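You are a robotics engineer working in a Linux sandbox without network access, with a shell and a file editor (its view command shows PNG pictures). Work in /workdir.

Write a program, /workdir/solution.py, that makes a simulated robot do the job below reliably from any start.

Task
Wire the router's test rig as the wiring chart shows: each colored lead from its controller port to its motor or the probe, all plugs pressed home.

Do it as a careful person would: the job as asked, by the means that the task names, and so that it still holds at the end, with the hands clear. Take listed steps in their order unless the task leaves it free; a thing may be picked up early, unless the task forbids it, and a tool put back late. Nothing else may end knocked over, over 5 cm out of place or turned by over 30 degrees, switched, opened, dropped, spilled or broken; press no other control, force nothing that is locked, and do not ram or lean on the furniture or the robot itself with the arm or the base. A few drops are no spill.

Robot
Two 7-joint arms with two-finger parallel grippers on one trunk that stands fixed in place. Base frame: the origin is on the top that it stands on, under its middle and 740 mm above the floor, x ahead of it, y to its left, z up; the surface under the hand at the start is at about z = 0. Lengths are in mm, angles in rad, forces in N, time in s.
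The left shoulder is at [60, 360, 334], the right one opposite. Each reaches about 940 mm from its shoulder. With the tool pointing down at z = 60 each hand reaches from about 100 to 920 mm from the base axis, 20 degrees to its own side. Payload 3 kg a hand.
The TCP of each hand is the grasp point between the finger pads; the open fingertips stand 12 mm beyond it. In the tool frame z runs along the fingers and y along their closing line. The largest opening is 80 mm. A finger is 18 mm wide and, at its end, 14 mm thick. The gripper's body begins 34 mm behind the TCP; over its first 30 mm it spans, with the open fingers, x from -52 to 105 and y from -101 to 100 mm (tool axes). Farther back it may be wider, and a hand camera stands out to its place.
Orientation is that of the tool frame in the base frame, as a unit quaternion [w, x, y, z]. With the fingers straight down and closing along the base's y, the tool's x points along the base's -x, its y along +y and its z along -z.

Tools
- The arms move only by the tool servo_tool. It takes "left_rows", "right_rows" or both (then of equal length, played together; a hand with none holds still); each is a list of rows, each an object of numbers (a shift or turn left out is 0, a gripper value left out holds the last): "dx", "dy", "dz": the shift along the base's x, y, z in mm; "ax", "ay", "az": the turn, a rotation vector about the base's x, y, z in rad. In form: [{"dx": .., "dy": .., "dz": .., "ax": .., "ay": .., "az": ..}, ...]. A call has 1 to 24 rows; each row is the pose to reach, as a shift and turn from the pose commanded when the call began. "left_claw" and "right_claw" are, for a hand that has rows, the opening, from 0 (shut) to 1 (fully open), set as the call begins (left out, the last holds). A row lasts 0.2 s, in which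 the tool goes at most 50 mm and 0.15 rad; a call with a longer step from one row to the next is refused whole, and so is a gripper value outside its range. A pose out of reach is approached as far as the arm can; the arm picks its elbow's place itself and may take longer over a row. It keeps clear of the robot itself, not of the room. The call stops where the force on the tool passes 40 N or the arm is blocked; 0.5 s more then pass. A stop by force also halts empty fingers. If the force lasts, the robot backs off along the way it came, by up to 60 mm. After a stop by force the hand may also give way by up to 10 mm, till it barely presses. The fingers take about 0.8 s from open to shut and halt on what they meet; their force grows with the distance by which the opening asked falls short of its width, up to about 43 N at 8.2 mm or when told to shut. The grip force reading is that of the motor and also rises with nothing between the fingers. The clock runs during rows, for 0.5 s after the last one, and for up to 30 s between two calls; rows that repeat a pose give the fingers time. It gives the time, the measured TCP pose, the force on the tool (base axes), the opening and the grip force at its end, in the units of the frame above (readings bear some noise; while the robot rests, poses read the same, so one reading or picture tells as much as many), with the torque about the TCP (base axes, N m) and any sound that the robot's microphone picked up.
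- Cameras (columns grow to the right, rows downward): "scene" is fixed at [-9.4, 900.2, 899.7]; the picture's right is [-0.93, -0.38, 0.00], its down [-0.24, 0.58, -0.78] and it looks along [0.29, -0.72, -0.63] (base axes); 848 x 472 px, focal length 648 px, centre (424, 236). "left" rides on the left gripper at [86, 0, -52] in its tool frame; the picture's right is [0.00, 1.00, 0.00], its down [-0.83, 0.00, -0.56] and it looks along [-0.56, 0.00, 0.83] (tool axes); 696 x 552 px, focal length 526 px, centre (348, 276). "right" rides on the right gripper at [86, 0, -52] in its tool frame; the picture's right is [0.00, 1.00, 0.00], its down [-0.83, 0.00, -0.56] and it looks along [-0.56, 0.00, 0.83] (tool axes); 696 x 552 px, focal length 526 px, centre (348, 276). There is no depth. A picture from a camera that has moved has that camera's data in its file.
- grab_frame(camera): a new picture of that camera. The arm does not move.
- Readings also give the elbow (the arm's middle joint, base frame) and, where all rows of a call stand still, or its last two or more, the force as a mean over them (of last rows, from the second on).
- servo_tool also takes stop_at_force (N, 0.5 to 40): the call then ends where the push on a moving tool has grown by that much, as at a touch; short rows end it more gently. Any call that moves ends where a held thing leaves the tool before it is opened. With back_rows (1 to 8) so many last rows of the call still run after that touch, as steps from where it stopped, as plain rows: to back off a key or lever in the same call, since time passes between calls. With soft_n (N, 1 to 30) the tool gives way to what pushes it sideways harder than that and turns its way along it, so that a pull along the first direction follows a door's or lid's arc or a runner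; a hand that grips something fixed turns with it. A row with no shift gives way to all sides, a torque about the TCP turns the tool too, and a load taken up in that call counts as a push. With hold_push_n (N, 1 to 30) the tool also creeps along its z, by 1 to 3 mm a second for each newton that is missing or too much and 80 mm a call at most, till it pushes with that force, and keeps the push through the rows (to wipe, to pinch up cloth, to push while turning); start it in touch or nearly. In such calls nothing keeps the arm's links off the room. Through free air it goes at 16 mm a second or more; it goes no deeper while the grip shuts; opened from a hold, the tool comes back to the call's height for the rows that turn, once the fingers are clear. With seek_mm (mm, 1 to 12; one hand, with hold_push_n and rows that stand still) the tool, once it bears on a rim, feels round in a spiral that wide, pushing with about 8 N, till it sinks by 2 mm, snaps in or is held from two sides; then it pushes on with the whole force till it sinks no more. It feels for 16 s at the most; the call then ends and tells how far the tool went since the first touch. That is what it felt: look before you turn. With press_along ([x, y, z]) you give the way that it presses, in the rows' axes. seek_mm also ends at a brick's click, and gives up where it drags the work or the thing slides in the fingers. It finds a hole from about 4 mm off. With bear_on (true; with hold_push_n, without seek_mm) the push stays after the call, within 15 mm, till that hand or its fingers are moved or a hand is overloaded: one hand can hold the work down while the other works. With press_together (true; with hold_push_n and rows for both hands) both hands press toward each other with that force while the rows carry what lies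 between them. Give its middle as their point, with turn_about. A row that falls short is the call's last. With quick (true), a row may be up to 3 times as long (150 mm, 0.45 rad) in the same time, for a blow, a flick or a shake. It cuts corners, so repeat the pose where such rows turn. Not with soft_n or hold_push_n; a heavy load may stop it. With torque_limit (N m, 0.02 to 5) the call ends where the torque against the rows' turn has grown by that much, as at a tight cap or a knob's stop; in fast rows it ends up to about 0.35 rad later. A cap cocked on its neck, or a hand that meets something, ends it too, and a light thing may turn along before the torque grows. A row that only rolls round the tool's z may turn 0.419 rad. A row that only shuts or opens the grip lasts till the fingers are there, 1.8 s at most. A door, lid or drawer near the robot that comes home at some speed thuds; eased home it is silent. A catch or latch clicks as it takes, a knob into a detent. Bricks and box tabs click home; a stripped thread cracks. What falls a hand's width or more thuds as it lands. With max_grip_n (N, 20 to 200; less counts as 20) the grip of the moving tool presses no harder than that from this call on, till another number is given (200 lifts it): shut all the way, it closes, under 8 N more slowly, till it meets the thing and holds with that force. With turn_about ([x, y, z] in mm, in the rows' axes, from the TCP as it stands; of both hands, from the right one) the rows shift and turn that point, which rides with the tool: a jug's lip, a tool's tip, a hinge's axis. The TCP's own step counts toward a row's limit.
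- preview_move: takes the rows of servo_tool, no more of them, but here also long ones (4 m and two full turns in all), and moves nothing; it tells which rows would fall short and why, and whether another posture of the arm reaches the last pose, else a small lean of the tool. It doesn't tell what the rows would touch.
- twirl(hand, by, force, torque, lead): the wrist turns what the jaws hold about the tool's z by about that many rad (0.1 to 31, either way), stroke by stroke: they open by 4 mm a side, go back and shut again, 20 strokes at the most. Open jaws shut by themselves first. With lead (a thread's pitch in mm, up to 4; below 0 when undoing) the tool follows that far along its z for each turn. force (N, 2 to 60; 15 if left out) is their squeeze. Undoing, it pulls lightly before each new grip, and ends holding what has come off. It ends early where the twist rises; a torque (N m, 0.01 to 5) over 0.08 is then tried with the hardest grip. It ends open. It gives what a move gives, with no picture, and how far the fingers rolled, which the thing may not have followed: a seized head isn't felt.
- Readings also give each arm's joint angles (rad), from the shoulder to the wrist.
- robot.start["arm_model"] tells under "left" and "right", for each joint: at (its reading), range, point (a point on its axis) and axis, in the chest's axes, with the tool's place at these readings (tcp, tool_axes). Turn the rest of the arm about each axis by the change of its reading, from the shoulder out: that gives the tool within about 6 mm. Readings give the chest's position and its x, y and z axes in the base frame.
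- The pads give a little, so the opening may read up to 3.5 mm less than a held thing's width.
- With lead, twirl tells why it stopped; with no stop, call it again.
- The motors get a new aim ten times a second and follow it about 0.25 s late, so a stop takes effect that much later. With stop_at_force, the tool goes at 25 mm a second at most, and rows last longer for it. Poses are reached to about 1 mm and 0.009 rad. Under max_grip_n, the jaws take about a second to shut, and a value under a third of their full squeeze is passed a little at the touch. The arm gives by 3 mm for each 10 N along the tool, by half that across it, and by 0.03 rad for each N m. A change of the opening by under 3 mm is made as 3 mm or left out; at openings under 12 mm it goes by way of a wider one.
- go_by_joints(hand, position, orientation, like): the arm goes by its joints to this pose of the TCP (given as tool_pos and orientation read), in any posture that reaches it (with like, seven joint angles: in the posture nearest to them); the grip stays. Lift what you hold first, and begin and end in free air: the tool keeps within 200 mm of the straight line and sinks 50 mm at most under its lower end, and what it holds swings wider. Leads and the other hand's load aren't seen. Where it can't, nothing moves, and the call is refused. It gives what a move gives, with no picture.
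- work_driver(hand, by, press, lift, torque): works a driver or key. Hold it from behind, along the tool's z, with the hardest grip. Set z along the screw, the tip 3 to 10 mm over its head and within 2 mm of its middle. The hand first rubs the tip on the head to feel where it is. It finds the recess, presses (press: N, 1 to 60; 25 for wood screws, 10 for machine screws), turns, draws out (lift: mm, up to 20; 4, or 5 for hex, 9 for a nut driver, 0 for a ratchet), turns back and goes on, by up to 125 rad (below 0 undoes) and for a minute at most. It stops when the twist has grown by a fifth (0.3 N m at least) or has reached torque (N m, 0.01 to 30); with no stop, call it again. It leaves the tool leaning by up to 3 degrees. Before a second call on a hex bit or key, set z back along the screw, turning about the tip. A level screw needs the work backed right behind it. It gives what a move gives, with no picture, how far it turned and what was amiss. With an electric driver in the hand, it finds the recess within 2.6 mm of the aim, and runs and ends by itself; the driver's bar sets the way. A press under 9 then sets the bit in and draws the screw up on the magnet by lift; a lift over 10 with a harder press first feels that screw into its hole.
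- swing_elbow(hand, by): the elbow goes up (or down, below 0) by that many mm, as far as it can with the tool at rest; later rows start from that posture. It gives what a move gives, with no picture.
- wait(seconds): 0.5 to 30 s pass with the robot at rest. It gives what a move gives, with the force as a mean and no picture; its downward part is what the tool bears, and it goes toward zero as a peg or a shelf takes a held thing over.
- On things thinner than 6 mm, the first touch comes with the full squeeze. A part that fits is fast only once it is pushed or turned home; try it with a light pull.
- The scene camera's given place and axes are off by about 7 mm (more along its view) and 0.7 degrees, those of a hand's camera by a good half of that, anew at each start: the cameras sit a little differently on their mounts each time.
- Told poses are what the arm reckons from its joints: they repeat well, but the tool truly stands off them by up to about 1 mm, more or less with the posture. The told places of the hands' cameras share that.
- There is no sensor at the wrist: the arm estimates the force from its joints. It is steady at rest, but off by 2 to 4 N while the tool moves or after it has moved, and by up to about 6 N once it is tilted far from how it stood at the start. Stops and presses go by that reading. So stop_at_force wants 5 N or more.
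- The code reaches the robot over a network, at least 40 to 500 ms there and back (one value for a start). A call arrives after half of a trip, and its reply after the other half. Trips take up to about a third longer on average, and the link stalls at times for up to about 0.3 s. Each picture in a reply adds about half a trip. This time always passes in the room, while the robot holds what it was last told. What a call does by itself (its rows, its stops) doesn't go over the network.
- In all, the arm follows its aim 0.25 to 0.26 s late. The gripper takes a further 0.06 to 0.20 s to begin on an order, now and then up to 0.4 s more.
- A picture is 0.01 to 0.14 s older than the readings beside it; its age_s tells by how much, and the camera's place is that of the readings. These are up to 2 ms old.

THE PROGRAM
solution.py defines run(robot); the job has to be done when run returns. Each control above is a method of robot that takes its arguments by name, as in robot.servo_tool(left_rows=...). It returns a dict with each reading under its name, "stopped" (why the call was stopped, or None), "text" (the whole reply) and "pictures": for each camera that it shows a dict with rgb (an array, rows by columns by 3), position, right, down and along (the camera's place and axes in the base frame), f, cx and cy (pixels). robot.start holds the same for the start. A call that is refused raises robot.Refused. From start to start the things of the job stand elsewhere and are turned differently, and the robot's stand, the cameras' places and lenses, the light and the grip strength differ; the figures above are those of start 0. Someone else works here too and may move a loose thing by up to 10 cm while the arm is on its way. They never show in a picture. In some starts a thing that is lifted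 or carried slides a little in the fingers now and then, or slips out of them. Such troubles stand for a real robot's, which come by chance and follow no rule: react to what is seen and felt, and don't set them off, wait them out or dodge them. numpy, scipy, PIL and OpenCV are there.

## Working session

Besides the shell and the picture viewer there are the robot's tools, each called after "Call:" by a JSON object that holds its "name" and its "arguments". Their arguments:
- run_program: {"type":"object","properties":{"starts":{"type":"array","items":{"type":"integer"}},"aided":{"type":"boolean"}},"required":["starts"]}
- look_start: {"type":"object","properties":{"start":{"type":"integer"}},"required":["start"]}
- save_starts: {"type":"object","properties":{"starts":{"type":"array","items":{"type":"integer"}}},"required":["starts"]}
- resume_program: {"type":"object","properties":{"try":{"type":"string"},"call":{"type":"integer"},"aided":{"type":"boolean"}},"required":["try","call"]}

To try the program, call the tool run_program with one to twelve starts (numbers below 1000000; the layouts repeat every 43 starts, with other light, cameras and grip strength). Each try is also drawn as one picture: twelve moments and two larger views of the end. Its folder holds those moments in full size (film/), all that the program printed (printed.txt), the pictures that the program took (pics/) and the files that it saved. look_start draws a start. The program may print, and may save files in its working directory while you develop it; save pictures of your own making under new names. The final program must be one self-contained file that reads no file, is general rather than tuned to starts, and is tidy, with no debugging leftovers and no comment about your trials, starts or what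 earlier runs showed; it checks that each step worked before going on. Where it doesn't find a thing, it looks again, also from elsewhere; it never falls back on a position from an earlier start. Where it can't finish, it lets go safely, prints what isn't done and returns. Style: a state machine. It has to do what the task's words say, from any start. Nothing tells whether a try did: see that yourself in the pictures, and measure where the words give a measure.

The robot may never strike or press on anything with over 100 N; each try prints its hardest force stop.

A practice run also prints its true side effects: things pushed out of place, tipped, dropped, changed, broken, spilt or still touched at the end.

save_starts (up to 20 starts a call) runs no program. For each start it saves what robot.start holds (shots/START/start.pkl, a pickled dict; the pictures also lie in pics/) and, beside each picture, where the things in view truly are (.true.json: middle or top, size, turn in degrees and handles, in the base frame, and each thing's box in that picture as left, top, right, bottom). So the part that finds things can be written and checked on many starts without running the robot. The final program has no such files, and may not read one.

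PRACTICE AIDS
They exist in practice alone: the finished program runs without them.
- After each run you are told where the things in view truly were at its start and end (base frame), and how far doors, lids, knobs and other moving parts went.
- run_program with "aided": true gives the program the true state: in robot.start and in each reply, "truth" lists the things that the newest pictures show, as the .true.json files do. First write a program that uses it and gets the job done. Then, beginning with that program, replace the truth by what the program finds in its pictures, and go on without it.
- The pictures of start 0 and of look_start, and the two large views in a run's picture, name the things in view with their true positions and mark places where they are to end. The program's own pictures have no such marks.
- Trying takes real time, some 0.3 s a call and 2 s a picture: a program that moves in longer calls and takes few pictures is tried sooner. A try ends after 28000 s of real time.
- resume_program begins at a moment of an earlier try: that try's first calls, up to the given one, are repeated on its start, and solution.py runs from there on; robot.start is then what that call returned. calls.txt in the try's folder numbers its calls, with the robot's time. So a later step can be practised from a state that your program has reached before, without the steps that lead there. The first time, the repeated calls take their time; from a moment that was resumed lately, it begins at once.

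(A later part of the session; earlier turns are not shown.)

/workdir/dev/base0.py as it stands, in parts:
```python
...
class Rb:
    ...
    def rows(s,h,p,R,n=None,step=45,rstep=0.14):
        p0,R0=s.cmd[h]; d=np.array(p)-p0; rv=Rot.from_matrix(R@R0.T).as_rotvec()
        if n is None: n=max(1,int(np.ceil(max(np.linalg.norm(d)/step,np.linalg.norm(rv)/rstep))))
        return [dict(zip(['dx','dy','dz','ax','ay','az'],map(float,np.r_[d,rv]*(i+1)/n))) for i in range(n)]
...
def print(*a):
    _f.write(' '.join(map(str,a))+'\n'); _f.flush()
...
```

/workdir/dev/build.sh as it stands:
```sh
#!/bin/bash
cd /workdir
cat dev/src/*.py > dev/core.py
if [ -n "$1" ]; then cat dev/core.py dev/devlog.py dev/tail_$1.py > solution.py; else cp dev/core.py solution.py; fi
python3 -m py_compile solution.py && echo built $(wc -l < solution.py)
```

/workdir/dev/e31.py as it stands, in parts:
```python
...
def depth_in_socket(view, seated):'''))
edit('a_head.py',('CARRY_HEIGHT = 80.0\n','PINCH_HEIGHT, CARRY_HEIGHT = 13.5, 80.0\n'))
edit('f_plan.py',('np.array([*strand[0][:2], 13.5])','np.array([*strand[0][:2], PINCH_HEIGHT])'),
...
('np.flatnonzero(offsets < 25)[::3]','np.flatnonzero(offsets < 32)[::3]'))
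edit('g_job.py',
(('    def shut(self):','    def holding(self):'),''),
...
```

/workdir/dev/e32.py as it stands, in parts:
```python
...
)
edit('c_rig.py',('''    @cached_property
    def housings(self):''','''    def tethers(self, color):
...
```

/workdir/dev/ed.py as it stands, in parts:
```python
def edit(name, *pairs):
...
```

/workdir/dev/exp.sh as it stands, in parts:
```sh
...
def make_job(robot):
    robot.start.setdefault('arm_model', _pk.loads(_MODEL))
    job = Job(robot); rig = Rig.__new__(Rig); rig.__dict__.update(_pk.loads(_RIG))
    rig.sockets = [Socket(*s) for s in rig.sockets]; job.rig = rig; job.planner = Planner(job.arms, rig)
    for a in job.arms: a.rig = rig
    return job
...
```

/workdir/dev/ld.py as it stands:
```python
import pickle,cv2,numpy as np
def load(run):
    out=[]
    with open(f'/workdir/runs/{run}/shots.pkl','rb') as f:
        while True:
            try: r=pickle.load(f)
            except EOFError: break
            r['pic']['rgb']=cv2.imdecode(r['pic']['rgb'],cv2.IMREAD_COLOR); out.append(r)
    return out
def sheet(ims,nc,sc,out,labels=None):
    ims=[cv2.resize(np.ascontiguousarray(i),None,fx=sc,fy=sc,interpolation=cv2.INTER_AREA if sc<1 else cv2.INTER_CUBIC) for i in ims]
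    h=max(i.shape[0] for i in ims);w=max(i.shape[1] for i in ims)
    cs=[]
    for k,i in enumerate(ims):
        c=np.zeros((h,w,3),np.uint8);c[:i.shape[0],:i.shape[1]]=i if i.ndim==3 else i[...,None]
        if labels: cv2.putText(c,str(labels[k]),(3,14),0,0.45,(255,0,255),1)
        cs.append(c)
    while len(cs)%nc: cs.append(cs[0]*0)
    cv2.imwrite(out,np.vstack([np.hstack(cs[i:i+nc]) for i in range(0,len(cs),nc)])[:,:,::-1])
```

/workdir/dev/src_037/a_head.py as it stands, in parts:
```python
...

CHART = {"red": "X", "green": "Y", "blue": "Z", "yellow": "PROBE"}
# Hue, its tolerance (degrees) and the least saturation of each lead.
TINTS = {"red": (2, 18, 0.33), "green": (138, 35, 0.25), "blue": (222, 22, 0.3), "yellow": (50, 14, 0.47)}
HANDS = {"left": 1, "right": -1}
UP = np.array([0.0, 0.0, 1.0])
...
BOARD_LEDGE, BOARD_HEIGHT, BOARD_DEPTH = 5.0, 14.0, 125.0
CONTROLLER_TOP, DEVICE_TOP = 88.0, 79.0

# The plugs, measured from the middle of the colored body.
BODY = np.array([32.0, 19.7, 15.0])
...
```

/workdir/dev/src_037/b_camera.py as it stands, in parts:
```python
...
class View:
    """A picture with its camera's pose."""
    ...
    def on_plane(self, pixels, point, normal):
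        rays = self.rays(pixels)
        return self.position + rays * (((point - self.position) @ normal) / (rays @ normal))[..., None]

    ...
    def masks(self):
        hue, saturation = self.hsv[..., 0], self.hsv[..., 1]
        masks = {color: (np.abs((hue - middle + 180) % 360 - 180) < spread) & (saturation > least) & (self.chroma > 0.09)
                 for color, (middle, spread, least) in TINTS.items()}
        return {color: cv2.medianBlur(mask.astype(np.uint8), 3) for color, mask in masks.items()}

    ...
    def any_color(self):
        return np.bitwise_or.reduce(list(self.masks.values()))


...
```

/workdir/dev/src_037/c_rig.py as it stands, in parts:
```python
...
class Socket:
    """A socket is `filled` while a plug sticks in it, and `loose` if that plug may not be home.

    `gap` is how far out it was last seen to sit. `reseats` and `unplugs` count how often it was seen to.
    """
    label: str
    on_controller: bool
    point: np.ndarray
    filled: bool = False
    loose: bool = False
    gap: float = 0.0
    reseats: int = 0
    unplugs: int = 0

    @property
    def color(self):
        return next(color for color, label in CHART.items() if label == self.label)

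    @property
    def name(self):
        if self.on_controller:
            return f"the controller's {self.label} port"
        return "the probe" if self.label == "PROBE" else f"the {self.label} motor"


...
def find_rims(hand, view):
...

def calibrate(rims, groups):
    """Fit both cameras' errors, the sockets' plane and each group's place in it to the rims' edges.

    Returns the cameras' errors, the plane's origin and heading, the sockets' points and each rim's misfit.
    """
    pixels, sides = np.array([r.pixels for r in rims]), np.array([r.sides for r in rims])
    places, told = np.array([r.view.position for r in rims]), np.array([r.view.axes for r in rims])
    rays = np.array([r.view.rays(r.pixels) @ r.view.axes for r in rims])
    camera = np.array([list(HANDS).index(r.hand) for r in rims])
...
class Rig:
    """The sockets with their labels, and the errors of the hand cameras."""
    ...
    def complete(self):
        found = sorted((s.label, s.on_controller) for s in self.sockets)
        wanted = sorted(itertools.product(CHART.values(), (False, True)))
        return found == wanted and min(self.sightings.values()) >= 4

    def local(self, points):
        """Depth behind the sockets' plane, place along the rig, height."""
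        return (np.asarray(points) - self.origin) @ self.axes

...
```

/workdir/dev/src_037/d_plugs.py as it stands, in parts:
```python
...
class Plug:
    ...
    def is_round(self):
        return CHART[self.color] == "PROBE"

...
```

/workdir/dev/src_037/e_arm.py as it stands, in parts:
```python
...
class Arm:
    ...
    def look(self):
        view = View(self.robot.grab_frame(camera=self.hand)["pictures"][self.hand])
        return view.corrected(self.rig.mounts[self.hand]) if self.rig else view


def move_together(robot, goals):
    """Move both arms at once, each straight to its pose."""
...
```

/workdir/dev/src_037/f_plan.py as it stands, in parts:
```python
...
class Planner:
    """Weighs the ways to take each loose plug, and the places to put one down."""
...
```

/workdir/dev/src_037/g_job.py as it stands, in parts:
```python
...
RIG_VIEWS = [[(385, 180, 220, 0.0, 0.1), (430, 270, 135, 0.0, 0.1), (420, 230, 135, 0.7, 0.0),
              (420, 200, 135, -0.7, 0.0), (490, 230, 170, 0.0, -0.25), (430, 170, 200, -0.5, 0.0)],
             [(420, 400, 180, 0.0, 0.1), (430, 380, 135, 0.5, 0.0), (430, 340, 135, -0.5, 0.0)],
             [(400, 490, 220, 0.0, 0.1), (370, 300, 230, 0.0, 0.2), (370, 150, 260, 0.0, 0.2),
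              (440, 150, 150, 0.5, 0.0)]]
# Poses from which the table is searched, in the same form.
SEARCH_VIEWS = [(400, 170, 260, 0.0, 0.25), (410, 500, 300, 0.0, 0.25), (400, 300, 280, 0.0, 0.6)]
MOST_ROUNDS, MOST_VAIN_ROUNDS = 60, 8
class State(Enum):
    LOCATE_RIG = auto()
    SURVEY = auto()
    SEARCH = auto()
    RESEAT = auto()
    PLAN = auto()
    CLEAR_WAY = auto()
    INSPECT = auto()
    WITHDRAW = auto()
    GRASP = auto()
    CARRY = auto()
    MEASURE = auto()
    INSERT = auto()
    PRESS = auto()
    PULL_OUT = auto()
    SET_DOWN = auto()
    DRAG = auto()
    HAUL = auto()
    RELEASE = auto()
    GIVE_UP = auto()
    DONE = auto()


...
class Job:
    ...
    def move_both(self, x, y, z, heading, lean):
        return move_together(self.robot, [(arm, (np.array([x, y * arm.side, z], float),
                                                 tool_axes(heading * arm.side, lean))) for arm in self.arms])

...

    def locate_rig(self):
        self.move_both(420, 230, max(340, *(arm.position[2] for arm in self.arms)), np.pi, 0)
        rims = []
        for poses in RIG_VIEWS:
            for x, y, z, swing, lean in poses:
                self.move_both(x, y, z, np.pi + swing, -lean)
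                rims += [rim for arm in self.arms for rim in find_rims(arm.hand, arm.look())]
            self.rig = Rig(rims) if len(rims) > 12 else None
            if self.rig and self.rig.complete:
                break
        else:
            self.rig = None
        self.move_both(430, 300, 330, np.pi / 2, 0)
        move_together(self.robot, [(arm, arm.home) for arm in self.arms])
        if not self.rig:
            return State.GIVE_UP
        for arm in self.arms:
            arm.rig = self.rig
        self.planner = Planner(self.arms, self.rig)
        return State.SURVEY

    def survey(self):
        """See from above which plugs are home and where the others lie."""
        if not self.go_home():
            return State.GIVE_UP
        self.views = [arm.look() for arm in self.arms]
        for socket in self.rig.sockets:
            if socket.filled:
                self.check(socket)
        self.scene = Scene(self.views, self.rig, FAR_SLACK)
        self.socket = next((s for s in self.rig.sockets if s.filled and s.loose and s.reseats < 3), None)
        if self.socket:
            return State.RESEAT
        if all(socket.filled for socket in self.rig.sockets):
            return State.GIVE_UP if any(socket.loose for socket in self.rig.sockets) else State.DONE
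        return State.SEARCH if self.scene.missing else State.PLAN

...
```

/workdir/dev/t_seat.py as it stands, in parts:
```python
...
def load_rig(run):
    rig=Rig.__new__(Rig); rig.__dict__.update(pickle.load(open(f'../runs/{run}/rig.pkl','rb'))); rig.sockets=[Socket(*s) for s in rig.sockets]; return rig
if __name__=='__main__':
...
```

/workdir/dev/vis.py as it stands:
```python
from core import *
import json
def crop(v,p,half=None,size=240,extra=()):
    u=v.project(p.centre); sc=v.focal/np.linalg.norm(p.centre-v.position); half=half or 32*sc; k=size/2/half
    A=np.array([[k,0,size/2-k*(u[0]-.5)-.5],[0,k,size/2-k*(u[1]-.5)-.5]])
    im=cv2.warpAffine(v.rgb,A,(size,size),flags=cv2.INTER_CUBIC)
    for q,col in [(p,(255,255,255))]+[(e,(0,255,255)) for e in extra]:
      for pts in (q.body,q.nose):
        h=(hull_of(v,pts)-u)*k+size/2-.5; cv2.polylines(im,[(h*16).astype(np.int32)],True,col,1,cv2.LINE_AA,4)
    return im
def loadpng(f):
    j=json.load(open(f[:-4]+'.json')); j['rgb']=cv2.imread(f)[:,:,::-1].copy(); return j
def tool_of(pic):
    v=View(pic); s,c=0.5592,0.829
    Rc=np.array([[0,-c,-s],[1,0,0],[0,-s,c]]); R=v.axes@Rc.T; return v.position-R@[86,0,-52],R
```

Call:
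{"name": "run_program", "arguments": {"starts": [0,9,41,1,10,19,2,3,34,35,22,29], "aided": true}}

```text
start 0: the program ran to its end; ended at 10 s after 10 calls; force stops 0; side effects: none; picture: runs/038_start0/film.png
truly, at the start (base frame, mm): green lead middle [246.0, -100.0, 3.0]; green plug middle [225.0, 205.0, 8.0], turned 5.0 degrees; yellow lead middle [260.0, -52.0, 4.0]; yellow plug middle [249.0, 248.0, 7.0], turned 14.0 degrees; red lead middle [407.0, -161.0, 4.0]; red plug middle [332.0, 123.0, 8.0], turned -3.0 degrees; red plug middle [441.0, -448.0, 8.0], turned 163.0 degrees; blue lead middle [415.0, -55.0, 3.0]; blue plug middle [454.0, 250.0, 8.0], turned -6.0 degrees; blue plug middle [387.0, -359.0, 8.0], turned -176.0 degrees; wiring chart middle [718.0, -137.0, 133.0], turned -88.0 degrees; calculator middle [680.0, 530.0, 10.0], turned -102.0 degrees
truly, at the end (base frame, mm): green lead middle [246.0, -100.0, 3.0]; green plug middle [225.0, 205.0, 8.0], turned 5.0 degrees; yellow lead middle [260.0, -52.0, 4.0]; yellow plug middle [249.0, 248.0, 7.0], turned 14.0 degrees; yellow plug middle [181.0, -342.0, 7.0], turned 160.0 degrees; red lead middle [407.0, -161.0, 4.0]; red plug middle [332.0, 123.0, 8.0], turned -3.0 degrees; blue lead middle [415.0, -55.0, 3.0]; blue plug middle [454.0, 250.0, 8.0], turned -6.0 degrees; wiring chart middle [718.0, -137.0, 133.0], turned -88.0 degrees; calculator middle [680.0, 530.0, 10.0], turned -102.0 degrees
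True [[420.0, 230.0, 330.0], [420.0, -230.0, 330.0]]
True [[420.0, 160.0, 280.0], [419.0, -160.0, 280.0]]
True [[430.0, 300.0, 249.0], [430.0, -300.0, 249.0]]

start 9: the program ran to its end; ended at 10 s after 10 calls; force stops 0; side effects: none; picture: runs/038_start9/film.png
truly, at the start (base frame, mm): green lead middle [257.0, -59.0, 3.0]; green plug middle [210.0, 245.0, 8.0], turned 9.0 degrees; green plug middle [305.0, -364.0, 8.0], turned -171.0 degrees; yellow lead middle [327.0, 178.0, 3.0]; yellow plug middle [343.0, 485.0, 7.0], turned -3.0 degrees; yellow plug middle [312.0, -129.0, 7.0], turned 177.0 degrees; red lead middle [452.0, 12.0, 3.0]; red plug middle [458.0, 320.0, 8.0], turned -1.0 degrees; red plug middle [447.0, -296.0, 8.0], turned 179.0 degrees; blue lead middle [366.0, -5.0, 3.0]; blue plug middle [379.0, 302.0, 8.0], turned -2.0 degrees; blue plug middle [354.0, -313.0, 8.0], turned 178.0 degrees; wiring chart middle [719.0, 131.0, 133.0], turned -89.0 degrees
truly, at the end (base frame, mm): green lead middle [257.0, -59.0, 3.0]; green plug middle [210.0, 245.0, 8.0], turned 9.0 degrees; green plug middle [305.0, -364.0, 8.0], turned -171.0 degrees; yellow lead middle [327.0, 178.0, 3.0]; yellow plug middle [343.0, 485.0, 7.0], turned -3.0 degrees; yellow plug middle [312.0, -129.0, 7.0], turned 177.0 degrees; red lead middle [452.0, 12.0, 3.0]; red plug middle [458.0, 320.0, 8.0], turned -1.0 degrees; red plug middle [447.0, -296.0, 8.0], turned 179.0 degrees; blue lead middle [366.0, -5.0, 3.0]; blue plug middle [379.0, 302.0, 8.0], turned -2.0 degrees; blue plug middle [354.0, -313.0, 8.0], turned 178.0 degrees; wiring chart middle [719.0, 131.0, 133.0], turned -89.0 degrees
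True [[420.0, 230.0, 330.0], [420.0, -230.0, 330.0]]
True [[420.0, 160.0, 280.0], [420.0, -160.0, 280.0]]
True [[430.0, 300.0, 250.0], [430.0, -300.0, 250.0]]

start 41: the program ran to its end; ended at 9 s after 10 calls; force stops 0; side effects: none; picture: runs/038_start41/film.png
truly, at the start (base frame, mm): green lead middle [241.0, 87.0, 3.0]; green plug middle [234.0, 395.0, 8.0], turned 1.0 degrees; green plug middle [248.0, -221.0, 8.0], turned -179.0 degrees; yellow lead middle [395.0, 164.0, 4.0]; yellow plug middle [444.0, 467.0, 7.0], turned -12.0 degrees; yellow plug middle [365.0, -140.0, 8.0], turned -177.0 degrees; red lead middle [427.0, -110.0, 37.0]; red plug middle [620.0, -134.0, 19.0], turned 176.0 degrees; red plug middle [321.0, -331.0, 8.0], turned 173.0 degrees; blue lead middle [400.0, 35.0, 4.0]; blue plug middle [447.0, 338.0, 8.0], turned -16.0 degrees; blue plug middle [376.0, -272.0, 8.0], turned 176.0 degrees; wiring chart middle [732.0, 33.0, 133.0], turned -89.0 degrees
truly, at the end (base frame, mm): green lead middle [241.0, 87.0, 3.0]; green plug middle [248.0, -221.0, 8.0], turned -179.0 degrees; yellow plug middle [365.0, -140.0, 8.0], turned -177.0 degrees; red lead middle [427.0, -110.0, 37.0]; red plug middle [620.0, -134.0, 19.0], turned 176.0 degrees; red plug middle [321.0, -331.0, 8.0], turned 173.0 degrees; blue lead middle [400.0, 35.0, 4.0]; blue plug middle [376.0, -272.0, 8.0], turned 176.0 degrees; insulating tape middle [690.0, -510.0, 10.0], turned -90.0 degrees; wiring chart middle [732.0, 33.0, 133.0], turned -89.0 degrees
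True [[420.0, 230.0, 330.0], [421.0, -230.0, 330.0]]
True [[420.0, 160.0, 280.0], [420.0, -160.0, 280.0]]
True [[430.0, 300.0, 250.0], [430.0, -300.0, 250.0]]

start 1: the program ran to its end; ended at 9 s after 10 calls; force stops 0; side effects: none; picture: runs/038_start1/film.png
truly, at the start (base frame, mm): green lead middle [360.0, -138.0, 4.0]; green plug middle [416.0, 160.0, 8.0], turned 3.0 degrees; green plug middle [307.0, -440.0, 8.0], turned 171.0 degrees; yellow lead middle [310.0, 49.0, 3.0]; yellow plug middle [321.0, 357.0, 7.0], turned -2.0 degrees; yellow plug middle [299.0, -258.0, 7.0], turned 178.0 degrees; red lead middle [349.0, -80.0, 4.0]; red plug middle [338.0, 226.0, 8.0], turned 1.0 degrees; red plug middle [378.0, -386.0, 8.0], turned -172.0 degrees; blue lead middle [398.0, 43.0, 3.0]; blue plug middle [392.0, 351.0, 8.0], turned 1.0 degrees; blue plug middle [406.0, -265.0, 8.0], turned -179.0 degrees; wiring chart middle [735.0, -5.0, 133.0], turned -90.0 degrees; insulating tape middle [690.0, -610.0, 10.0], turned -90.0 degrees
truly, at the end (base frame, mm): green lead middle [360.0, -138.0, 4.0]; green plug middle [416.0, 160.0, 8.0], turned 3.0 degrees; green plug middle [307.0, -440.0, 8.0], turned 171.0 degrees; yellow lead middle [310.0, 49.0, 3.0]; yellow plug middle [321.0, 357.0, 7.0], turned -2.0 degrees; yellow plug middle [299.0, -258.0, 7.0], turned 178.0 degrees; red lead middle [349.0, -80.0, 4.0]; red plug middle [338.0, 226.0, 8.0], turned 1.0 degrees; red plug middle [378.0, -386.0, 8.0], turned -172.0 degrees; blue lead middle [398.0, 43.0, 3.0]; blue plug middle [392.0, 351.0, 8.0], turned 1.0 degrees; blue plug middle [406.0, -265.0, 8.0], turned -179.0 degrees; calculator middle [680.0, 530.0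, 10.0], turned -102.0 degrees
True [[419.0, 230.0, 330.0], [420.0, -229.0, 330.0]]
True [[419.0, 160.0, 280.0], [419.0, -160.0, 280.0]]
True [[430.0, 300.0, 250.0], [430.0, -299.0, 250.0]]

start 10: the program ran to its end; ended at 7 s after 10 calls; force stops 0; side effects: none; picture: runs/038_start10/film.png
truly, at the start (base frame, mm): green lead middle [204.0, -76.0, 3.0]; green plug middle [203.0, 231.0, 8.0], turned 0.0 degrees; green plug middle [205.0, -385.0, 8.0], turned -180.0 degrees; yellow lead middle [429.0, -32.0, 4.0]; yellow plug middle [462.0, 274.0, 7.0], turned 1.0 degrees; yellow plug middle [397.0, -338.0, 7.0], turned 173.0 degrees; red lead middle [447.0, 74.0, 3.0]; red plug middle [427.0, 380.0, 8.0], turned 1.0 degrees; red plug middle [456.0, -232.0, 8.0], turned -177.0 degrees; blue lead middle [372.0, -100.0, 3.0]; blue plug middle [436.0, 201.0, 12.0], turned -14.0 degrees; blue plug middle [312.0, -403.0, 8.0], turned 168.0 degrees; wiring chart middle [716.0, 84.0, 133.0], turned -91.0 degrees; calculator middle [680.0, 530.0, 10.0], turned -102.0 degrees
truly, at the end (base frame, mm): green lead middle [204.0, -76.0, 3.0]; green plug middle [203.0, 231.0, 8.0], turned 0.0 degrees; green plug middle [205.0, -385.0, 8.0], turned -180.0 degrees; yellow lead middle [429.0, -32.0, 4.0]; yellow plug middle [462.0, 274.0, 7.0], turned 1.0 degrees; red lead middle [447.0, 74.0, 3.0]; red plug middle [427.0, 380.0, 8.0], turned 1.0 degrees; red plug middle [456.0, -232.0, 8.0], turned -177.0 degrees; blue lead middle [372.0, -100.0, 3.0]; blue plug middle [436.0, 201.0, 12.0], turned -14.0 degrees; blue plug middle [312.0, -403.0, 8.0], turned 168.0 degrees; wiring chart middle [716.0, 84.0, 133.0], turned -91.0 degrees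; calculator middle [680.0, 530.0, 10.0], turned -102.0 degrees
True [[420.0, 230.0, 330.0], [420.0, -230.0, 330.0]]
True [[420.0, 160.0, 280.0], [420.0, -160.0, 280.0]]
True [[431.0, 300.0, 250.0], [430.0, -300.0, 250.0]]

start 19: the program ran to its end; ended at 9 s after 10 calls; force stops 0; side effects: none; picture: runs/038_start19/film.png
truly, at the start (base frame, mm): green lead middle [329.0, -141.0, 3.0]; green plug middle [317.0, 167.0, 8.0], turned 3.0 degrees; green plug middle [339.0, -448.0, 8.0], turned -178.0 degrees; yellow lead middle [382.0, 4.0, 4.0]; yellow plug middle [373.0, 308.0, 7.0], turned 13.0 degrees; yellow plug middle [314.0, -293.0, 8.0], turned 159.0 degrees; red lead middle [343.0, -51.0, 3.0]; red plug middle [338.0, 256.0, 8.0], turned -2.0 degrees; red plug middle [357.0, -358.0, 8.0], turned -179.0 degrees; blue lead middle [450.0, 83.0, 3.0]; blue plug middle [444.0, 391.0, 8.0], turned 1.0 degrees; blue plug middle [456.0, -225.0, 8.0], turned -179.0 degrees; wiring chart middle [722.0, 71.0, 133.0], turned -89.0 degrees
truly, at the end (base frame, mm): green lead middle [329.0, -141.0, 3.0]; green plug middle [317.0, 167.0, 8.0], turned 3.0 degrees; green plug middle [339.0, -448.0, 8.0], turned -178.0 degrees; yellow lead middle [382.0, 4.0, 4.0]; yellow plug middle [373.0, 308.0, 7.0], turned 13.0 degrees; yellow plug middle [314.0, -293.0, 8.0], turned 159.0 degrees; red lead middle [343.0, -51.0, 3.0]; red plug middle [338.0, 256.0, 8.0], turned -2.0 degrees; red plug middle [357.0, -358.0, 8.0], turned -179.0 degrees; blue lead middle [450.0, 83.0, 3.0]; blue plug middle [444.0, 391.0, 8.0], turned 1.0 degrees; blue plug middle [456.0, -225.0, 8.0], turned -179.0 degrees; wiring chart middle [722.0, 71.0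, 133.0], turned -89.0 degrees; calculator middle [680.0, 530.0, 10.0], turned -102.0 degrees
True [[420.0, 230.0, 331.0], [420.0, -231.0, 330.0]]
True [[419.0, 160.0, 279.0], [420.0, -160.0, 280.0]]
True [[430.0, 300.0, 250.0], [430.0, -300.0, 250.0]]

start 2: the program ran to its end; ended at 9 s after 10 calls; force stops 0; side effects: none; picture: runs/038_start2/film.png
truly, at the start (base frame, mm): green lead middle [226.0, -105.0, 3.0]; green plug middle [215.0, 203.0, 8.0], turned 2.0 degrees; green plug middle [238.0, -413.0, 8.0], turned -178.0 degrees; yellow lead middle [315.0, 52.0, 3.0]; yellow plug middle [347.0, 358.0, 7.0], turned -6.0 degrees; yellow plug middle [284.0, -254.0, 7.0], turned 174.0 degrees; red lead middle [342.0, -158.0, 3.0]; red plug middle [355.0, 150.0, 8.0], turned -2.0 degrees; red plug middle [331.0, -466.0, 8.0], turned 178.0 degrees; blue lead middle [451.0, 35.0, 3.0]; blue plug middle [468.0, 342.0, 8.0], turned -3.0 degrees; blue plug middle [435.0, -273.0, 8.0], turned 177.0 degrees; wiring chart middle [725.0, -82.0, 133.0], turned -92.0 degrees
truly, at the end (base frame, mm): green lead middle [226.0, -105.0, 3.0]; green plug middle [215.0, 203.0, 8.0], turned 2.0 degrees; green plug middle [238.0, -413.0, 8.0], turned -178.0 degrees; yellow lead middle [315.0, 52.0, 3.0]; yellow plug middle [347.0, 358.0, 7.0], turned -6.0 degrees; yellow plug middle [284.0, -254.0, 7.0], turned 174.0 degrees; red lead middle [342.0, -158.0, 3.0]; red plug middle [355.0, 150.0, 8.0], turned -2.0 degrees; red plug middle [331.0, -466.0, 8.0], turned 178.0 degrees; blue lead middle [451.0, 35.0, 3.0]; blue plug middle [468.0, 342.0, 8.0], turned -3.0 degrees; blue plug middle [435.0, -273.0, 8.0], turned 177.0 degrees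; calculator middle [680.0, 480.0, 10.0], turned -102.0 degrees; wiring chart middle [725.0, -82.0, 133.0], turned -92.0 degrees
True [[420.0, 230.0, 330.0], [420.0, -230.0, 330.0]]
True [[420.0, 159.0, 280.0], [420.0, -160.0, 280.0]]
True [[430.0, 299.0, 250.0], [430.0, -300.0, 250.0]]

start 3: the program ran to its end; ended at 10 s after 10 calls; force stops 0; side effects: none; picture: runs/038_start3/film.png
truly, at the start (base frame, mm): green lead middle [204.0, 124.0, 3.0]; green plug middle [212.0, 432.0, 8.0], turned -1.0 degrees; yellow lead middle [318.0, 160.0, 3.0]; yellow plug middle [344.0, 467.0, 7.0], turned -5.0 degrees; red lead middle [370.0, -58.0, 3.0]; red plug middle [354.0, 250.0, 8.0], turned 3.0 degrees; red plug middle [387.0, -365.0, 8.0], turned -177.0 degrees; blue lead middle [417.0, 56.0, 3.0]; blue plug middle [387.0, 362.0, 8.0], turned 6.0 degrees; blue plug middle [448.0, -251.0, 8.0], turned -174.0 degrees; wiring chart middle [719.0, 22.0, 133.0], turned -90.0 degrees
truly, at the end (base frame, mm): green lead middle [204.0, 124.0, 3.0]; green plug middle [212.0, 432.0, 8.0], turned -1.0 degrees; yellow lead middle [318.0, 160.0, 3.0]; yellow plug middle [344.0, 467.0, 7.0], turned -5.0 degrees; red lead middle [370.0, -58.0, 3.0]; red plug middle [354.0, 250.0, 8.0], turned 3.0 degrees; red plug middle [387.0, -365.0, 8.0], turned -177.0 degrees; blue lead middle [417.0, 56.0, 3.0]; blue plug middle [387.0, 362.0, 8.0], turned 6.0 degrees; blue plug middle [448.0, -251.0, 8.0], turned -174.0 degrees; wiring chart middle [719.0, 22.0, 133.0], turned -90.0 degrees
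True [[420.0, 230.0, 330.0], [420.0, -230.0, 330.0]]
True [[420.0, 160.0, 280.0], [419.0, -160.0, 280.0]]
True [[430.0, 300.0, 250.0], [429.0, -301.0, 250.0]]

start 34: the program ran to its end; ended at 7 s after 10 calls; force stops 0; side effects: none; picture: runs/038_start34/film.png
truly, at the start (base frame, mm): green lead middle [208.0, 56.0, 3.0]; green plug middle [169.0, 362.0, 8.0], turned 7.0 degrees; green plug middle [247.0, -249.0, 8.0], turned -173.0 degrees; yellow lead middle [323.0, 132.0, 3.0]; yellow plug middle [373.0, 436.0, 7.0], turned -9.0 degrees; yellow plug middle [274.0, -172.0, 7.0], turned 171.0 degrees; red lead middle [397.0, -125.0, 3.0]; red plug middle [455.0, 177.0, 8.0], turned -10.0 degrees; red plug middle [341.0, -426.0, 8.0], turned 176.0 degrees; blue lead middle [390.0, -50.0, 4.0]; blue plug middle [413.0, 257.0, 8.0], turned -5.0 degrees; blue plug middle [397.0, -355.0, 8.0], turned -169.0 degrees; wiring chart middle [720.0, 54.0, 133.0], turned -93.0 degrees; insulating tape middle [690.0, -610.0, 10.0], turned -90.0 degrees
truly, at the end (base frame, mm): green lead middle [208.0, 56.0, 3.0]; green plug middle [169.0, 362.0, 8.0], turned 7.0 degrees; green plug middle [247.0, -249.0, 8.0], turned -173.0 degrees; yellow lead middle [323.0, 132.0, 3.0]; yellow plug middle [373.0, 436.0, 7.0], turned -9.0 degrees; yellow plug middle [274.0, -172.0, 7.0], turned 171.0 degrees; red lead middle [397.0, -125.0, 3.0]; red plug middle [455.0, 177.0, 8.0], turned -10.0 degrees; red plug middle [341.0, -426.0, 8.0], turned 176.0 degrees; blue lead middle [390.0, -50.0, 4.0]; blue plug middle [413.0, 257.0, 8.0], turned -5.0 degrees; blue plug middle [397.0, -355.0, 8.0], turned -169.0 degrees; wiring chart middle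 [720.0, 54.0, 133.0], turned -93.0 degrees; calculator middle [680.0, 530.0, 10.0], turned -102.0 degrees
True [[421.0, 230.0, 330.0], [420.0, -230.0, 330.0]]
True [[420.0, 160.0, 280.0], [420.0, -160.0, 280.0]]
True [[431.0, 300.0, 250.0], [430.0, -300.0, 250.0]]

start 35: the program ran to its end; ended at 8 s after 10 calls; force stops 0; side effects: none; picture: runs/038_start35/film.png
truly, at the start (base frame, mm): green lead middle [284.0, 22.0, 4.0]; green plug middle [330.0, 326.0, 8.0], turned -8.0 degrees; green plug middle [233.0, -282.0, 8.0], turned 173.0 degrees; yellow lead middle [278.0, -47.0, 3.0]; yellow plug middle [265.0, 259.0, 7.0], turned 3.0 degrees; yellow plug middle [293.0, -354.0, 7.0], turned -177.0 degrees; red lead middle [399.0, -223.0, 3.0]; red plug middle [440.0, 82.0, 8.0], turned -5.0 degrees; red plug middle [348.0, -526.0, 8.0], turned 171.0 degrees; blue lead middle [457.0, 45.0, 3.0]; blue plug middle [468.0, 353.0, 8.0], turned -2.0 degrees; blue plug middle [447.0, -263.0, 8.0], turned 178.0 degrees; wiring chart middle [724.0, -68.0, 133.0], turned -88.0 degrees
truly, at the end (base frame, mm): green lead middle [284.0, 22.0, 4.0]; green plug middle [330.0, 326.0, 8.0], turned -8.0 degrees; green plug middle [233.0, -282.0, 8.0], turned 173.0 degrees; yellow lead middle [278.0, -47.0, 3.0]; yellow plug middle [265.0, 259.0, 7.0], turned 3.0 degrees; yellow plug middle [293.0, -354.0, 7.0], turned -177.0 degrees; red lead middle [399.0, -223.0, 3.0]; red plug middle [440.0, 82.0, 8.0], turned -5.0 degrees; red plug middle [348.0, -526.0, 8.0], turned 171.0 degrees; blue lead middle [457.0, 45.0, 3.0]; blue plug middle [468.0, 353.0, 8.0], turned -2.0 degrees; blue plug middle [447.0, -263.0, 8.0], turned 178.0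 degrees; calculator middle [680.0, 480.0, 10.0], turned -102.0 degrees; wiring chart middle [724.0, -68.0, 133.0], turned -88.0 degrees
True [[420.0, 230.0, 330.0], [420.0, -230.0, 330.0]]
True [[420.0, 160.0, 280.0], [419.0, -160.0, 280.0]]
True [[429.0, 300.0, 250.0], [430.0, -300.0, 250.0]]

start 22: the program ran to its end; ended at 6 s after 10 calls; force stops 0; side effects: none; picture: runs/038_start22/film.png
truly, at the start (base frame, mm): green lead middle [281.0, -144.0, 3.0]; green plug middle [258.0, 163.0, 8.0], turned 4.0 degrees; green plug middle [304.0, -451.0, 8.0], turned -176.0 degrees; yellow lead middle [407.0, 13.0, 5.0]; yellow plug middle [346.0, 313.0, 7.0], turned 9.0 degrees; yellow plug middle [452.0, -290.0, 7.0], turned -178.0 degrees; red lead middle [414.0, -73.0, 5.0]; red plug middle [459.0, 230.0, 8.0], turned -6.0 degrees; red plug middle [363.0, -373.0, 8.0], turned 177.0 degrees; blue lead middle [420.0, -67.0, 3.0]; blue plug middle [400.0, 239.0, 8.0], turned 1.0 degrees; blue plug middle [423.0, -373.0, 8.0], turned 174.0 degrees; wiring chart middle [721.0, -68.0, 133.0], turned -93.0 degrees
truly, at the end (base frame, mm): green lead middle [281.0, -144.0, 3.0]; green plug middle [258.0, 163.0, 8.0], turned 4.0 degrees; yellow lead middle [407.0, 13.0, 5.0]; yellow plug middle [346.0, 313.0, 7.0], turned 9.0 degrees; red lead middle [414.0, -73.0, 5.0]; red plug middle [459.0, 230.0, 8.0], turned -6.0 degrees; blue lead middle [420.0, -67.0, 3.0]; blue plug middle [400.0, 239.0, 8.0], turned 1.0 degrees; wiring chart middle [721.0, -68.0, 133.0], turned -93.0 degrees; calculator middle [680.0, 530.0, 10.0], turned -102.0 degrees
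True [[420.0, 230.0, 330.0], [420.0, -230.0, 330.0]]
True [[420.0, 160.0, 280.0], [420.0, -159.0, 281.0]]
True [[430.0, 300.0, 250.0], [430.0, -300.0, 249.0]]

start 29: the program ran to its end; ended at 10 s after 10 calls; force stops 0; side effects: none; picture: runs/038_start29/film.png
truly, at the start (base frame, mm): green lead middle [229.0, -79.0, 3.0]; green plug middle [209.0, 228.0, 8.0], turned 4.0 degrees; green plug middle [250.0, -386.0, 8.0], turned -176.0 degrees; yellow lead middle [380.0, -69.0, 4.0]; yellow plug middle [374.0, 239.0, 8.0], turned 1.0 degrees; yellow plug middle [388.0, -376.0, 7.0], turned -179.0 degrees; red lead middle [445.0, -14.0, 3.0]; red plug middle [443.0, 292.0, 8.0], turned -1.0 degrees; red plug middle [435.0, -319.0, 8.0], turned 179.0 degrees; blue lead middle [400.0, 57.0, 4.0]; blue plug middle [341.0, 359.0, 8.0], turned 10.0 degrees; blue plug middle [456.0, -246.0, 8.0], turned -173.0 degrees; wiring chart middle [721.0, -54.0, 133.0], turned -90.0 degrees; insulating tape middle [690.0, -610.0, 10.0], turned -90.0 degrees
truly, at the end (base frame, mm): green lead middle [229.0, -79.0, 3.0]; green plug middle [209.0, 228.0, 8.0], turned 4.0 degrees; green plug middle [250.0, -386.0, 8.0], turned -176.0 degrees; yellow lead middle [380.0, -69.0, 4.0]; yellow plug middle [374.0, 239.0, 8.0], turned 1.0 degrees; yellow plug middle [388.0, -376.0, 7.0], turned -179.0 degrees; red lead middle [445.0, -14.0, 3.0]; red plug middle [443.0, 292.0, 8.0], turned -1.0 degrees; red plug middle [435.0, -319.0, 8.0], turned 179.0 degrees; blue lead middle [400.0, 57.0, 4.0]; blue plug middle [341.0, 359.0, 8.0], turned 10.0 degrees; blue plug middle [456.0, -246.0, 8.0], turned -173.0 degrees; wiring chart middle [721.0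, -54.0, 133.0], turned -90.0 degrees; calculator middle [680.0, 530.0, 10.0], turned -102.0 degrees
True [[420.0, 230.0, 331.0], [420.0, -230.0, 330.0]]
True [[420.0, 159.0, 280.0], [420.0, -159.0, 279.0]]
True [[429.0, 300.0, 250.0], [429.0, -299.0, 250.0]]
```

```bash
cd /workdir/dev && ./build.sh log && python3 - <<'E'
from t_seat import *
ims=[]
for s in (0,9):
    R=load(f'038_start{s}'); ims+=[R[i]['pic']['rgb'][::-1,::-1] for i in (0,2,4,1,3,5)]
sheet(ims,6,0.45,'g.png')
E
```

```text
built 1849
```

View /workdir/dev/g.png

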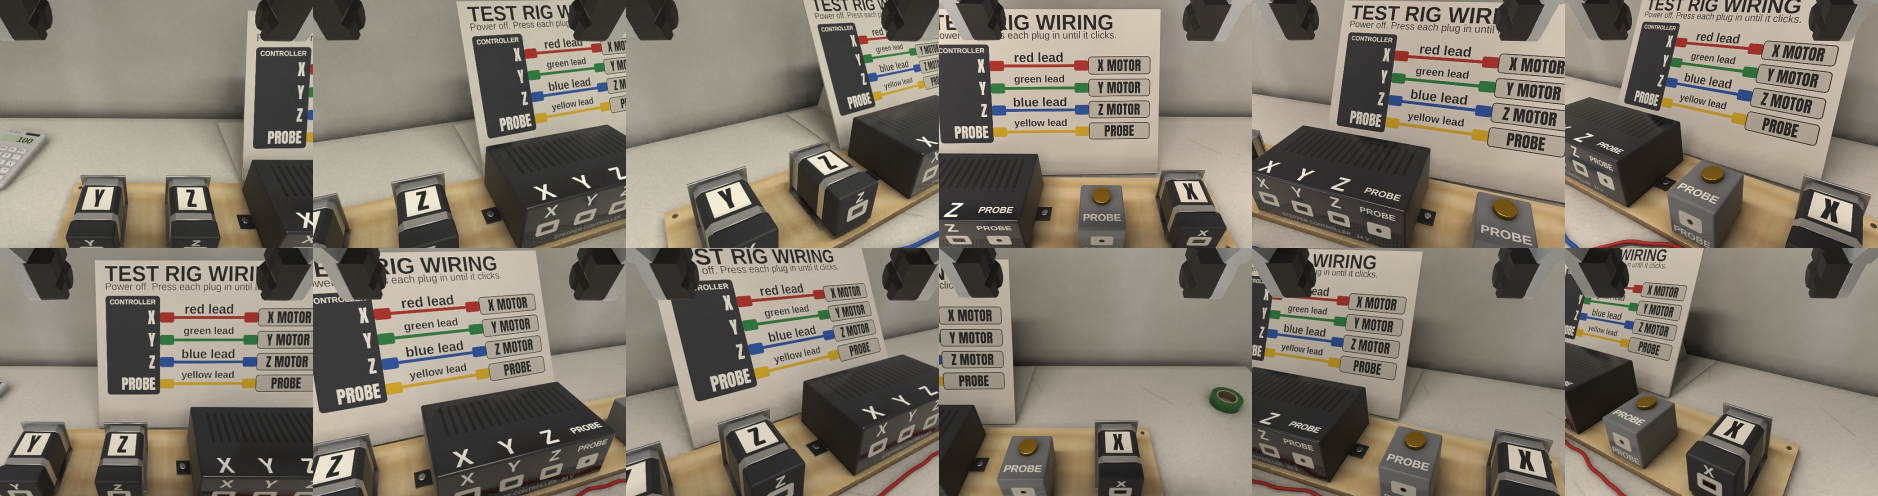

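```bash
cd /workdir/dev && grep -n "CHART" src/*.py && python3 - <<'E'
from ed import edit
edit('a_head.py',
('''CHART = {"red": "X", "green": "Y", "blue": "Z", "yellow": "PROBE"}
''','''# The sockets' labels, in the order of the wiring chart's rows.
LABELS = ("X", "Y", "Z", "PROBE")
'''),
("HANDS = {",'''ROUND_PLUGS = "yellow"
HANDS = {'''),
("CONTROLLER_TOP, DEVICE_TOP = 88.0, 79.0\n","CONTROLLER_TOP, DEVICE_TOP = 88.0, 79.0\nCHART_DEPTH = 240.0\n"))
edit('c_rig.py',
("""    point: np.ndarray
    filled""","""    point: np.ndarray
    color: str = ""
    filled"""),
("""    @property
    def color(self):
        return next(color for color, label in CHART.items() if label == self.label)

""",""),
("itertools.product(CHART.values(), (False, True))","itertools.product(LABELS, (False, True))"),
("def calibrate(rims, groups):",'''def chart_colors(view, rig):
    """The colors of the chart's lines from the top down, or None unless all four show as even rows."""
    lines = []
    for color, mask in view.masks.items():
        count, pieces = cv2.connectedComponents(cv2.dilate(mask, np.ones((5, 5), np.uint8)))
        for piece in range(1, count):
            pixels = np.argwhere(pieces == piece)[:, ::-1]
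            points = rig.local(view.on_plane(pixels, rig.origin + CHART_DEPTH * rig.axes[:, 0], rig.axes[:, 0]))
            _, length, thickness = np.ptp(points, axis=0)
            if length > 80 and thickness < 0.35 * length and points[:, 2].min() > 40:
                lines.append((points[:, 2].mean(), color))
    if sorted(color for _, color in lines) != sorted(TINTS):
        return None
    heights, colors = zip(*sorted(lines, reverse=True))
    gaps = -np.diff(heights)
    return colors if gaps.min() > 0.6 * gaps.max() else None


def calibrate(rims, groups):'''))
import re
p='src/d_plugs.py'; s=open(p).read()
s=s.replace('return CHART[self.color] == "PROBE"','return self.color == ROUND_PLUGS').replace(' in CHART',' in TINTS'); open(p,'w').write(s)
edit('g_job.py',
("# Poses from which the table is searched, in the same form.\n","""# Poses from which the chart is read and from which the table is searched, in the same form.
CHART_VIEWS = [(420, 160, 280, -0.3, 0.45), (420, 230, 330, 0.0, 0.35), (430, 300, 250, -0.5, 0.5),
               (450, 150, 250, -0.2, 0.55), (420, 330, 300, 0.0, 0.45)]
"""),
("    LOCATE_RIG = auto()\n","    LOCATE_RIG = auto()\n    READ_CHART = auto()\n"),
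(("    def locate_rig(self):","    def survey"),'''    def face_rig(self, x, y, z, swing, lean):
        """Bring both cameras to face the rig, and take their pictures."""
        self.move_both(x, y, z, np.pi + swing, -lean)
        return [arm.look() for arm in self.arms]

    def turn_from_rig(self):
        self.move_both(430, 300, 330, np.pi / 2, 0)
        move_together(self.robot, [(arm, arm.home) for arm in self.arms])

    def locate_rig(self):
        """Look at the sockets from more and more places, till all of them are found and their labels read."""
        self.move_both(420, 230, max(340, *(arm.position[2] for arm in self.arms)), np.pi, 0)
        rims = []
        for poses in RIG_VIEWS:
            for pose in poses:
                rims += [rim for hand, view in zip(HANDS, self.face_rig(*pose)) for rim in find_rims(hand, view)]
            if len(rims) > 12 and (rig := Rig(rims)).complete:
                self.rig, self.planner = rig, Planner(self.arms, rig)
                for arm in self.arms:
                    arm.rig = rig
                return State.READ_CHART
        self.turn_from_rig()
        return State.GIVE_UP

    def read_chart(self):
        """Find out which lead goes where."""
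        readings = (chart_colors(view, self.rig) for pose in CHART_VIEWS for view in self.face_rig(*pose))
        colors = next(filter(None, readings), None)
        self.turn_from_rig()
        if not colors:
            return State.GIVE_UP
        for socket in self.rig.sockets:
            socket.color = colors[LABELS.index(socket.label)]
        return State.SURVEY

'''),
("""        if not self.rig:
            print("Not done: the rig's sockets were not all found, so no lead is plugged in.")
            return State.DONE
""","""        if not self.rig or not self.rig.sockets[0].color:
            reason = "the wiring chart could not be read" if self.rig else "the rig's sockets were not all found"
            print(f"Not done: no lead is plugged in, as {reason}.")
            return State.DONE
"""))
E
sed -i 's/rig.sockets=\[Socket(\*s) for s in rig.sockets\]/rig.sockets=[Socket(*s[:3],color=dict(zip(LABELS,TINTS))[s[0]]) for s in rig.sockets]/' t_seat.py
sed -i 's/rig.sockets = \[Socket(\*s) for s in rig.sockets\]/rig.sockets = [Socket(*s[:3], color=dict(zip(LABELS, TINTS))[s[0]]) for s in rig.sockets]/' exp.sh
./build.sh log; grep -n CHART src/*.py | wc -l; cat > t15.py <<'E'
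from t_seat import *
rig=load_rig('037_start43')
for run in sorted(glob.glob('../runs/038_*')):
    run=run.split('/')[-1]
    print(run,[(lambda c:''.join(x[0] for x in c) if c else '-')(chart_colors(View(r['pic']),rig)) for r in load(run)])
E
python3 t15.py
```

```text
src/a_head.py:23:CHART = {"red": "X", "green": "Y", "blue": "Z", "yellow": "PROBE"}
src/c_rig.py:20:        return next(color for color, label in CHART.items() if label == self.label)
src/c_rig.py:158:        wanted = sorted(itertools.product(CHART.values(), (False, True)))
src/d_plugs.py:41:        return CHART[self.color] == "PROBE"
src/d_plugs.py:204:    return [(other, view.at_height(pixel, CABLE)) for other in CHART if other != color
src/d_plugs.py:236:        self.crossings = {color: [hit for view in views for hit in find_crossings(view, color)] for color in CHART}
src/d_plugs.py:237:        found, points = [], {color: [] for color in CHART}
src/d_plugs.py:245:            plugs = [plug for color in CHART for plug in find_plugs(view, color, allowed, slack)]
src/d_plugs.py:252:            for color in CHART:
src/d_plugs.py:260:        self.missing = [color for color in CHART if len(self.of(color)) < wanted[color]]
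built 1885
6
038_start0 ['-', '-', '-', '-', '-', 'rgby']
038_start1 ['-', '-', '-', '-', '-', 'rgby']
038_start10 ['-', '-', '-', '-', '-', '-']
038_start19 ['-', '-', '-', '-', '-', '-']
038_start2 ['-', '-', '-', '-', '-', '-']
038_start22 ['-', '-', '-', '-', '-', '-']
038_start29 ['-', '-', '-', '-', '-', '-']
038_start3 ['-', '-', '-', '-', '-', '-']
038_start34 ['-', '-', '-', '-', '-', '-']
038_start35 ['-', '-', '-', '-', 'rgby', 'rgby']
038_start41 ['-', '-', '-', '-', 'rgby', '-']
038_start9 ['-', '-', '-', '-', '-', '-']
```

```bash
cd /workdir/dev && cat > t16.py <<'E'
from t_seat import *
rig=load_rig('037_start43'); ims=[]
for run in ('038_start0','038_start19','038_start29'):
    R=load(run)
    for r in (R[2],R[3]):
        view=View(r['pic']); out=[]
        for color,mask in view.masks.items():
            count,pieces=cv2.connectedComponents(cv2.dilate(mask,np.ones((5,5),np.uint8)))
            for piece in range(1,count):
                pixels=np.argwhere(pieces==piece)[:,::-1]
                P=rig.local(view.on_plane(pixels,rig.origin+CHART_DEPTH*rig.axes[:,0],rig.axes[:,0]))
                if len(P)>100: out.append((color[0],np.ptp(P,axis=0)[1:].round().tolist(),P.mean(0)[1:].round().tolist()))
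        print(run,out); ims.append(view.any_color[::-1,::-1]*255)
sheet(ims,6,0.45,'g.png')
E
python3 t16.py
```

```text
038_start0 [('r', [182.0, 22.0], [-118.0, 185.0]), ('g', [193.0, 24.0], [-135.0, 142.0]), ('b', [205.0, 29.0], [-154.0, 96.0]), ('y', [216.0, 32.0], [-176.0, 43.0])]
038_start0 [('r', [177.0, 21.0], [-134.0, 188.0]), ('g', [186.0, 24.0], [-131.0, 147.0]), ('b', [60.0, 38.0], [613.0, -660.0]), ('b', [197.0, 27.0], [-128.0, 102.0]), ('y', [54.0, 67.0], [-281.0, -119.0]), ('y', [209.0, 30.0], [-126.0, 52.0])]
038_start19 [('r', [180.0, 22.0], [85.0, 186.0]), ('g', [189.0, 24.0], [80.0, 145.0]), ('b', [246.0, 121.0], [-510.0, -610.0]), ('b', [45.0, 32.0], [-132.0, -378.0]), ('b', [97.0, 38.0], [-263.0, -390.0]), ('b', [35.0, 26.0], [-340.0, -358.0]), ('b', [43.0, 41.0], [-391.0, -356.0]), ('b', [32.0, 27.0], [-483.0, -357.0]), ('b', [201.0, 27.0], [74.0, 99.0]), ('y', [212.0, 29.0], [66.0, 47.0])]
038_start19 [('r', [182.0, 22.0], [64.0, 182.0]), ('g', [192.0, 24.0], [81.0, 142.0]), ('b', [265.0, 73.0], [489.0, -576.0]), ('b', [30.0, 24.0], [-24.0, -363.0]), ('b', [57.0, 30.0], [104.0, -347.0]), ('b', [39.0, 25.0], [167.0, -356.0]), ('b', [114.0, 42.0], [262.0, -385.0]), ('b', [95.0, 38.0], [383.0, -376.0]), ('b', [85.0, 34.0], [480.0, -389.0]), ('b', [204.0, 27.0], [97.0, 96.0]), ('y', [57.0, 72.0], [-288.0, -146.0]), ('y', [216.0, 29.0], [114.0, 45.0])]
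038_start29 [('r', [214.0, 94.0], [-454.0, -512.0]), ('r', [29.0, 18.0], [-112.0, -329.0]), ('r', [118.0, 64.0], [-263.0, -370.0]), ('r', [52.0, 64.0], [-488.0, -388.0]), ('r', [180.0, 22.0], [-33.0, 181.0]), ('g', [189.0, 24.0], [-44.0, 140.0]), ('b', [36.0, 22.0], [-277.0, -263.0]), ('b', [200.0, 28.0], [-56.0, 95.0]), ('y', [212.0, 30.0], [-71.0, 45.0])]
038_start29 [('r', [48.0, 35.0], [131.0, -439.0]), ('r', [84.0, 74.0], [247.0, -415.0]), ('r', [50.0, 32.0], [327.0, -381.0]), ('r', [182.0, 22.0], [-49.0, 181.0]), ('g', [192.0, 24.0], [-42.0, 139.0]), ('b', [18.0, 27.0], [152.0, -292.0]), ('b', [203.0, 27.0], [-33.0, 92.0]), ('y', [58.0, 75.0], [-289.0, -152.0]), ('y', [216.0, 29.0], [-24.0, 40.0])]
```

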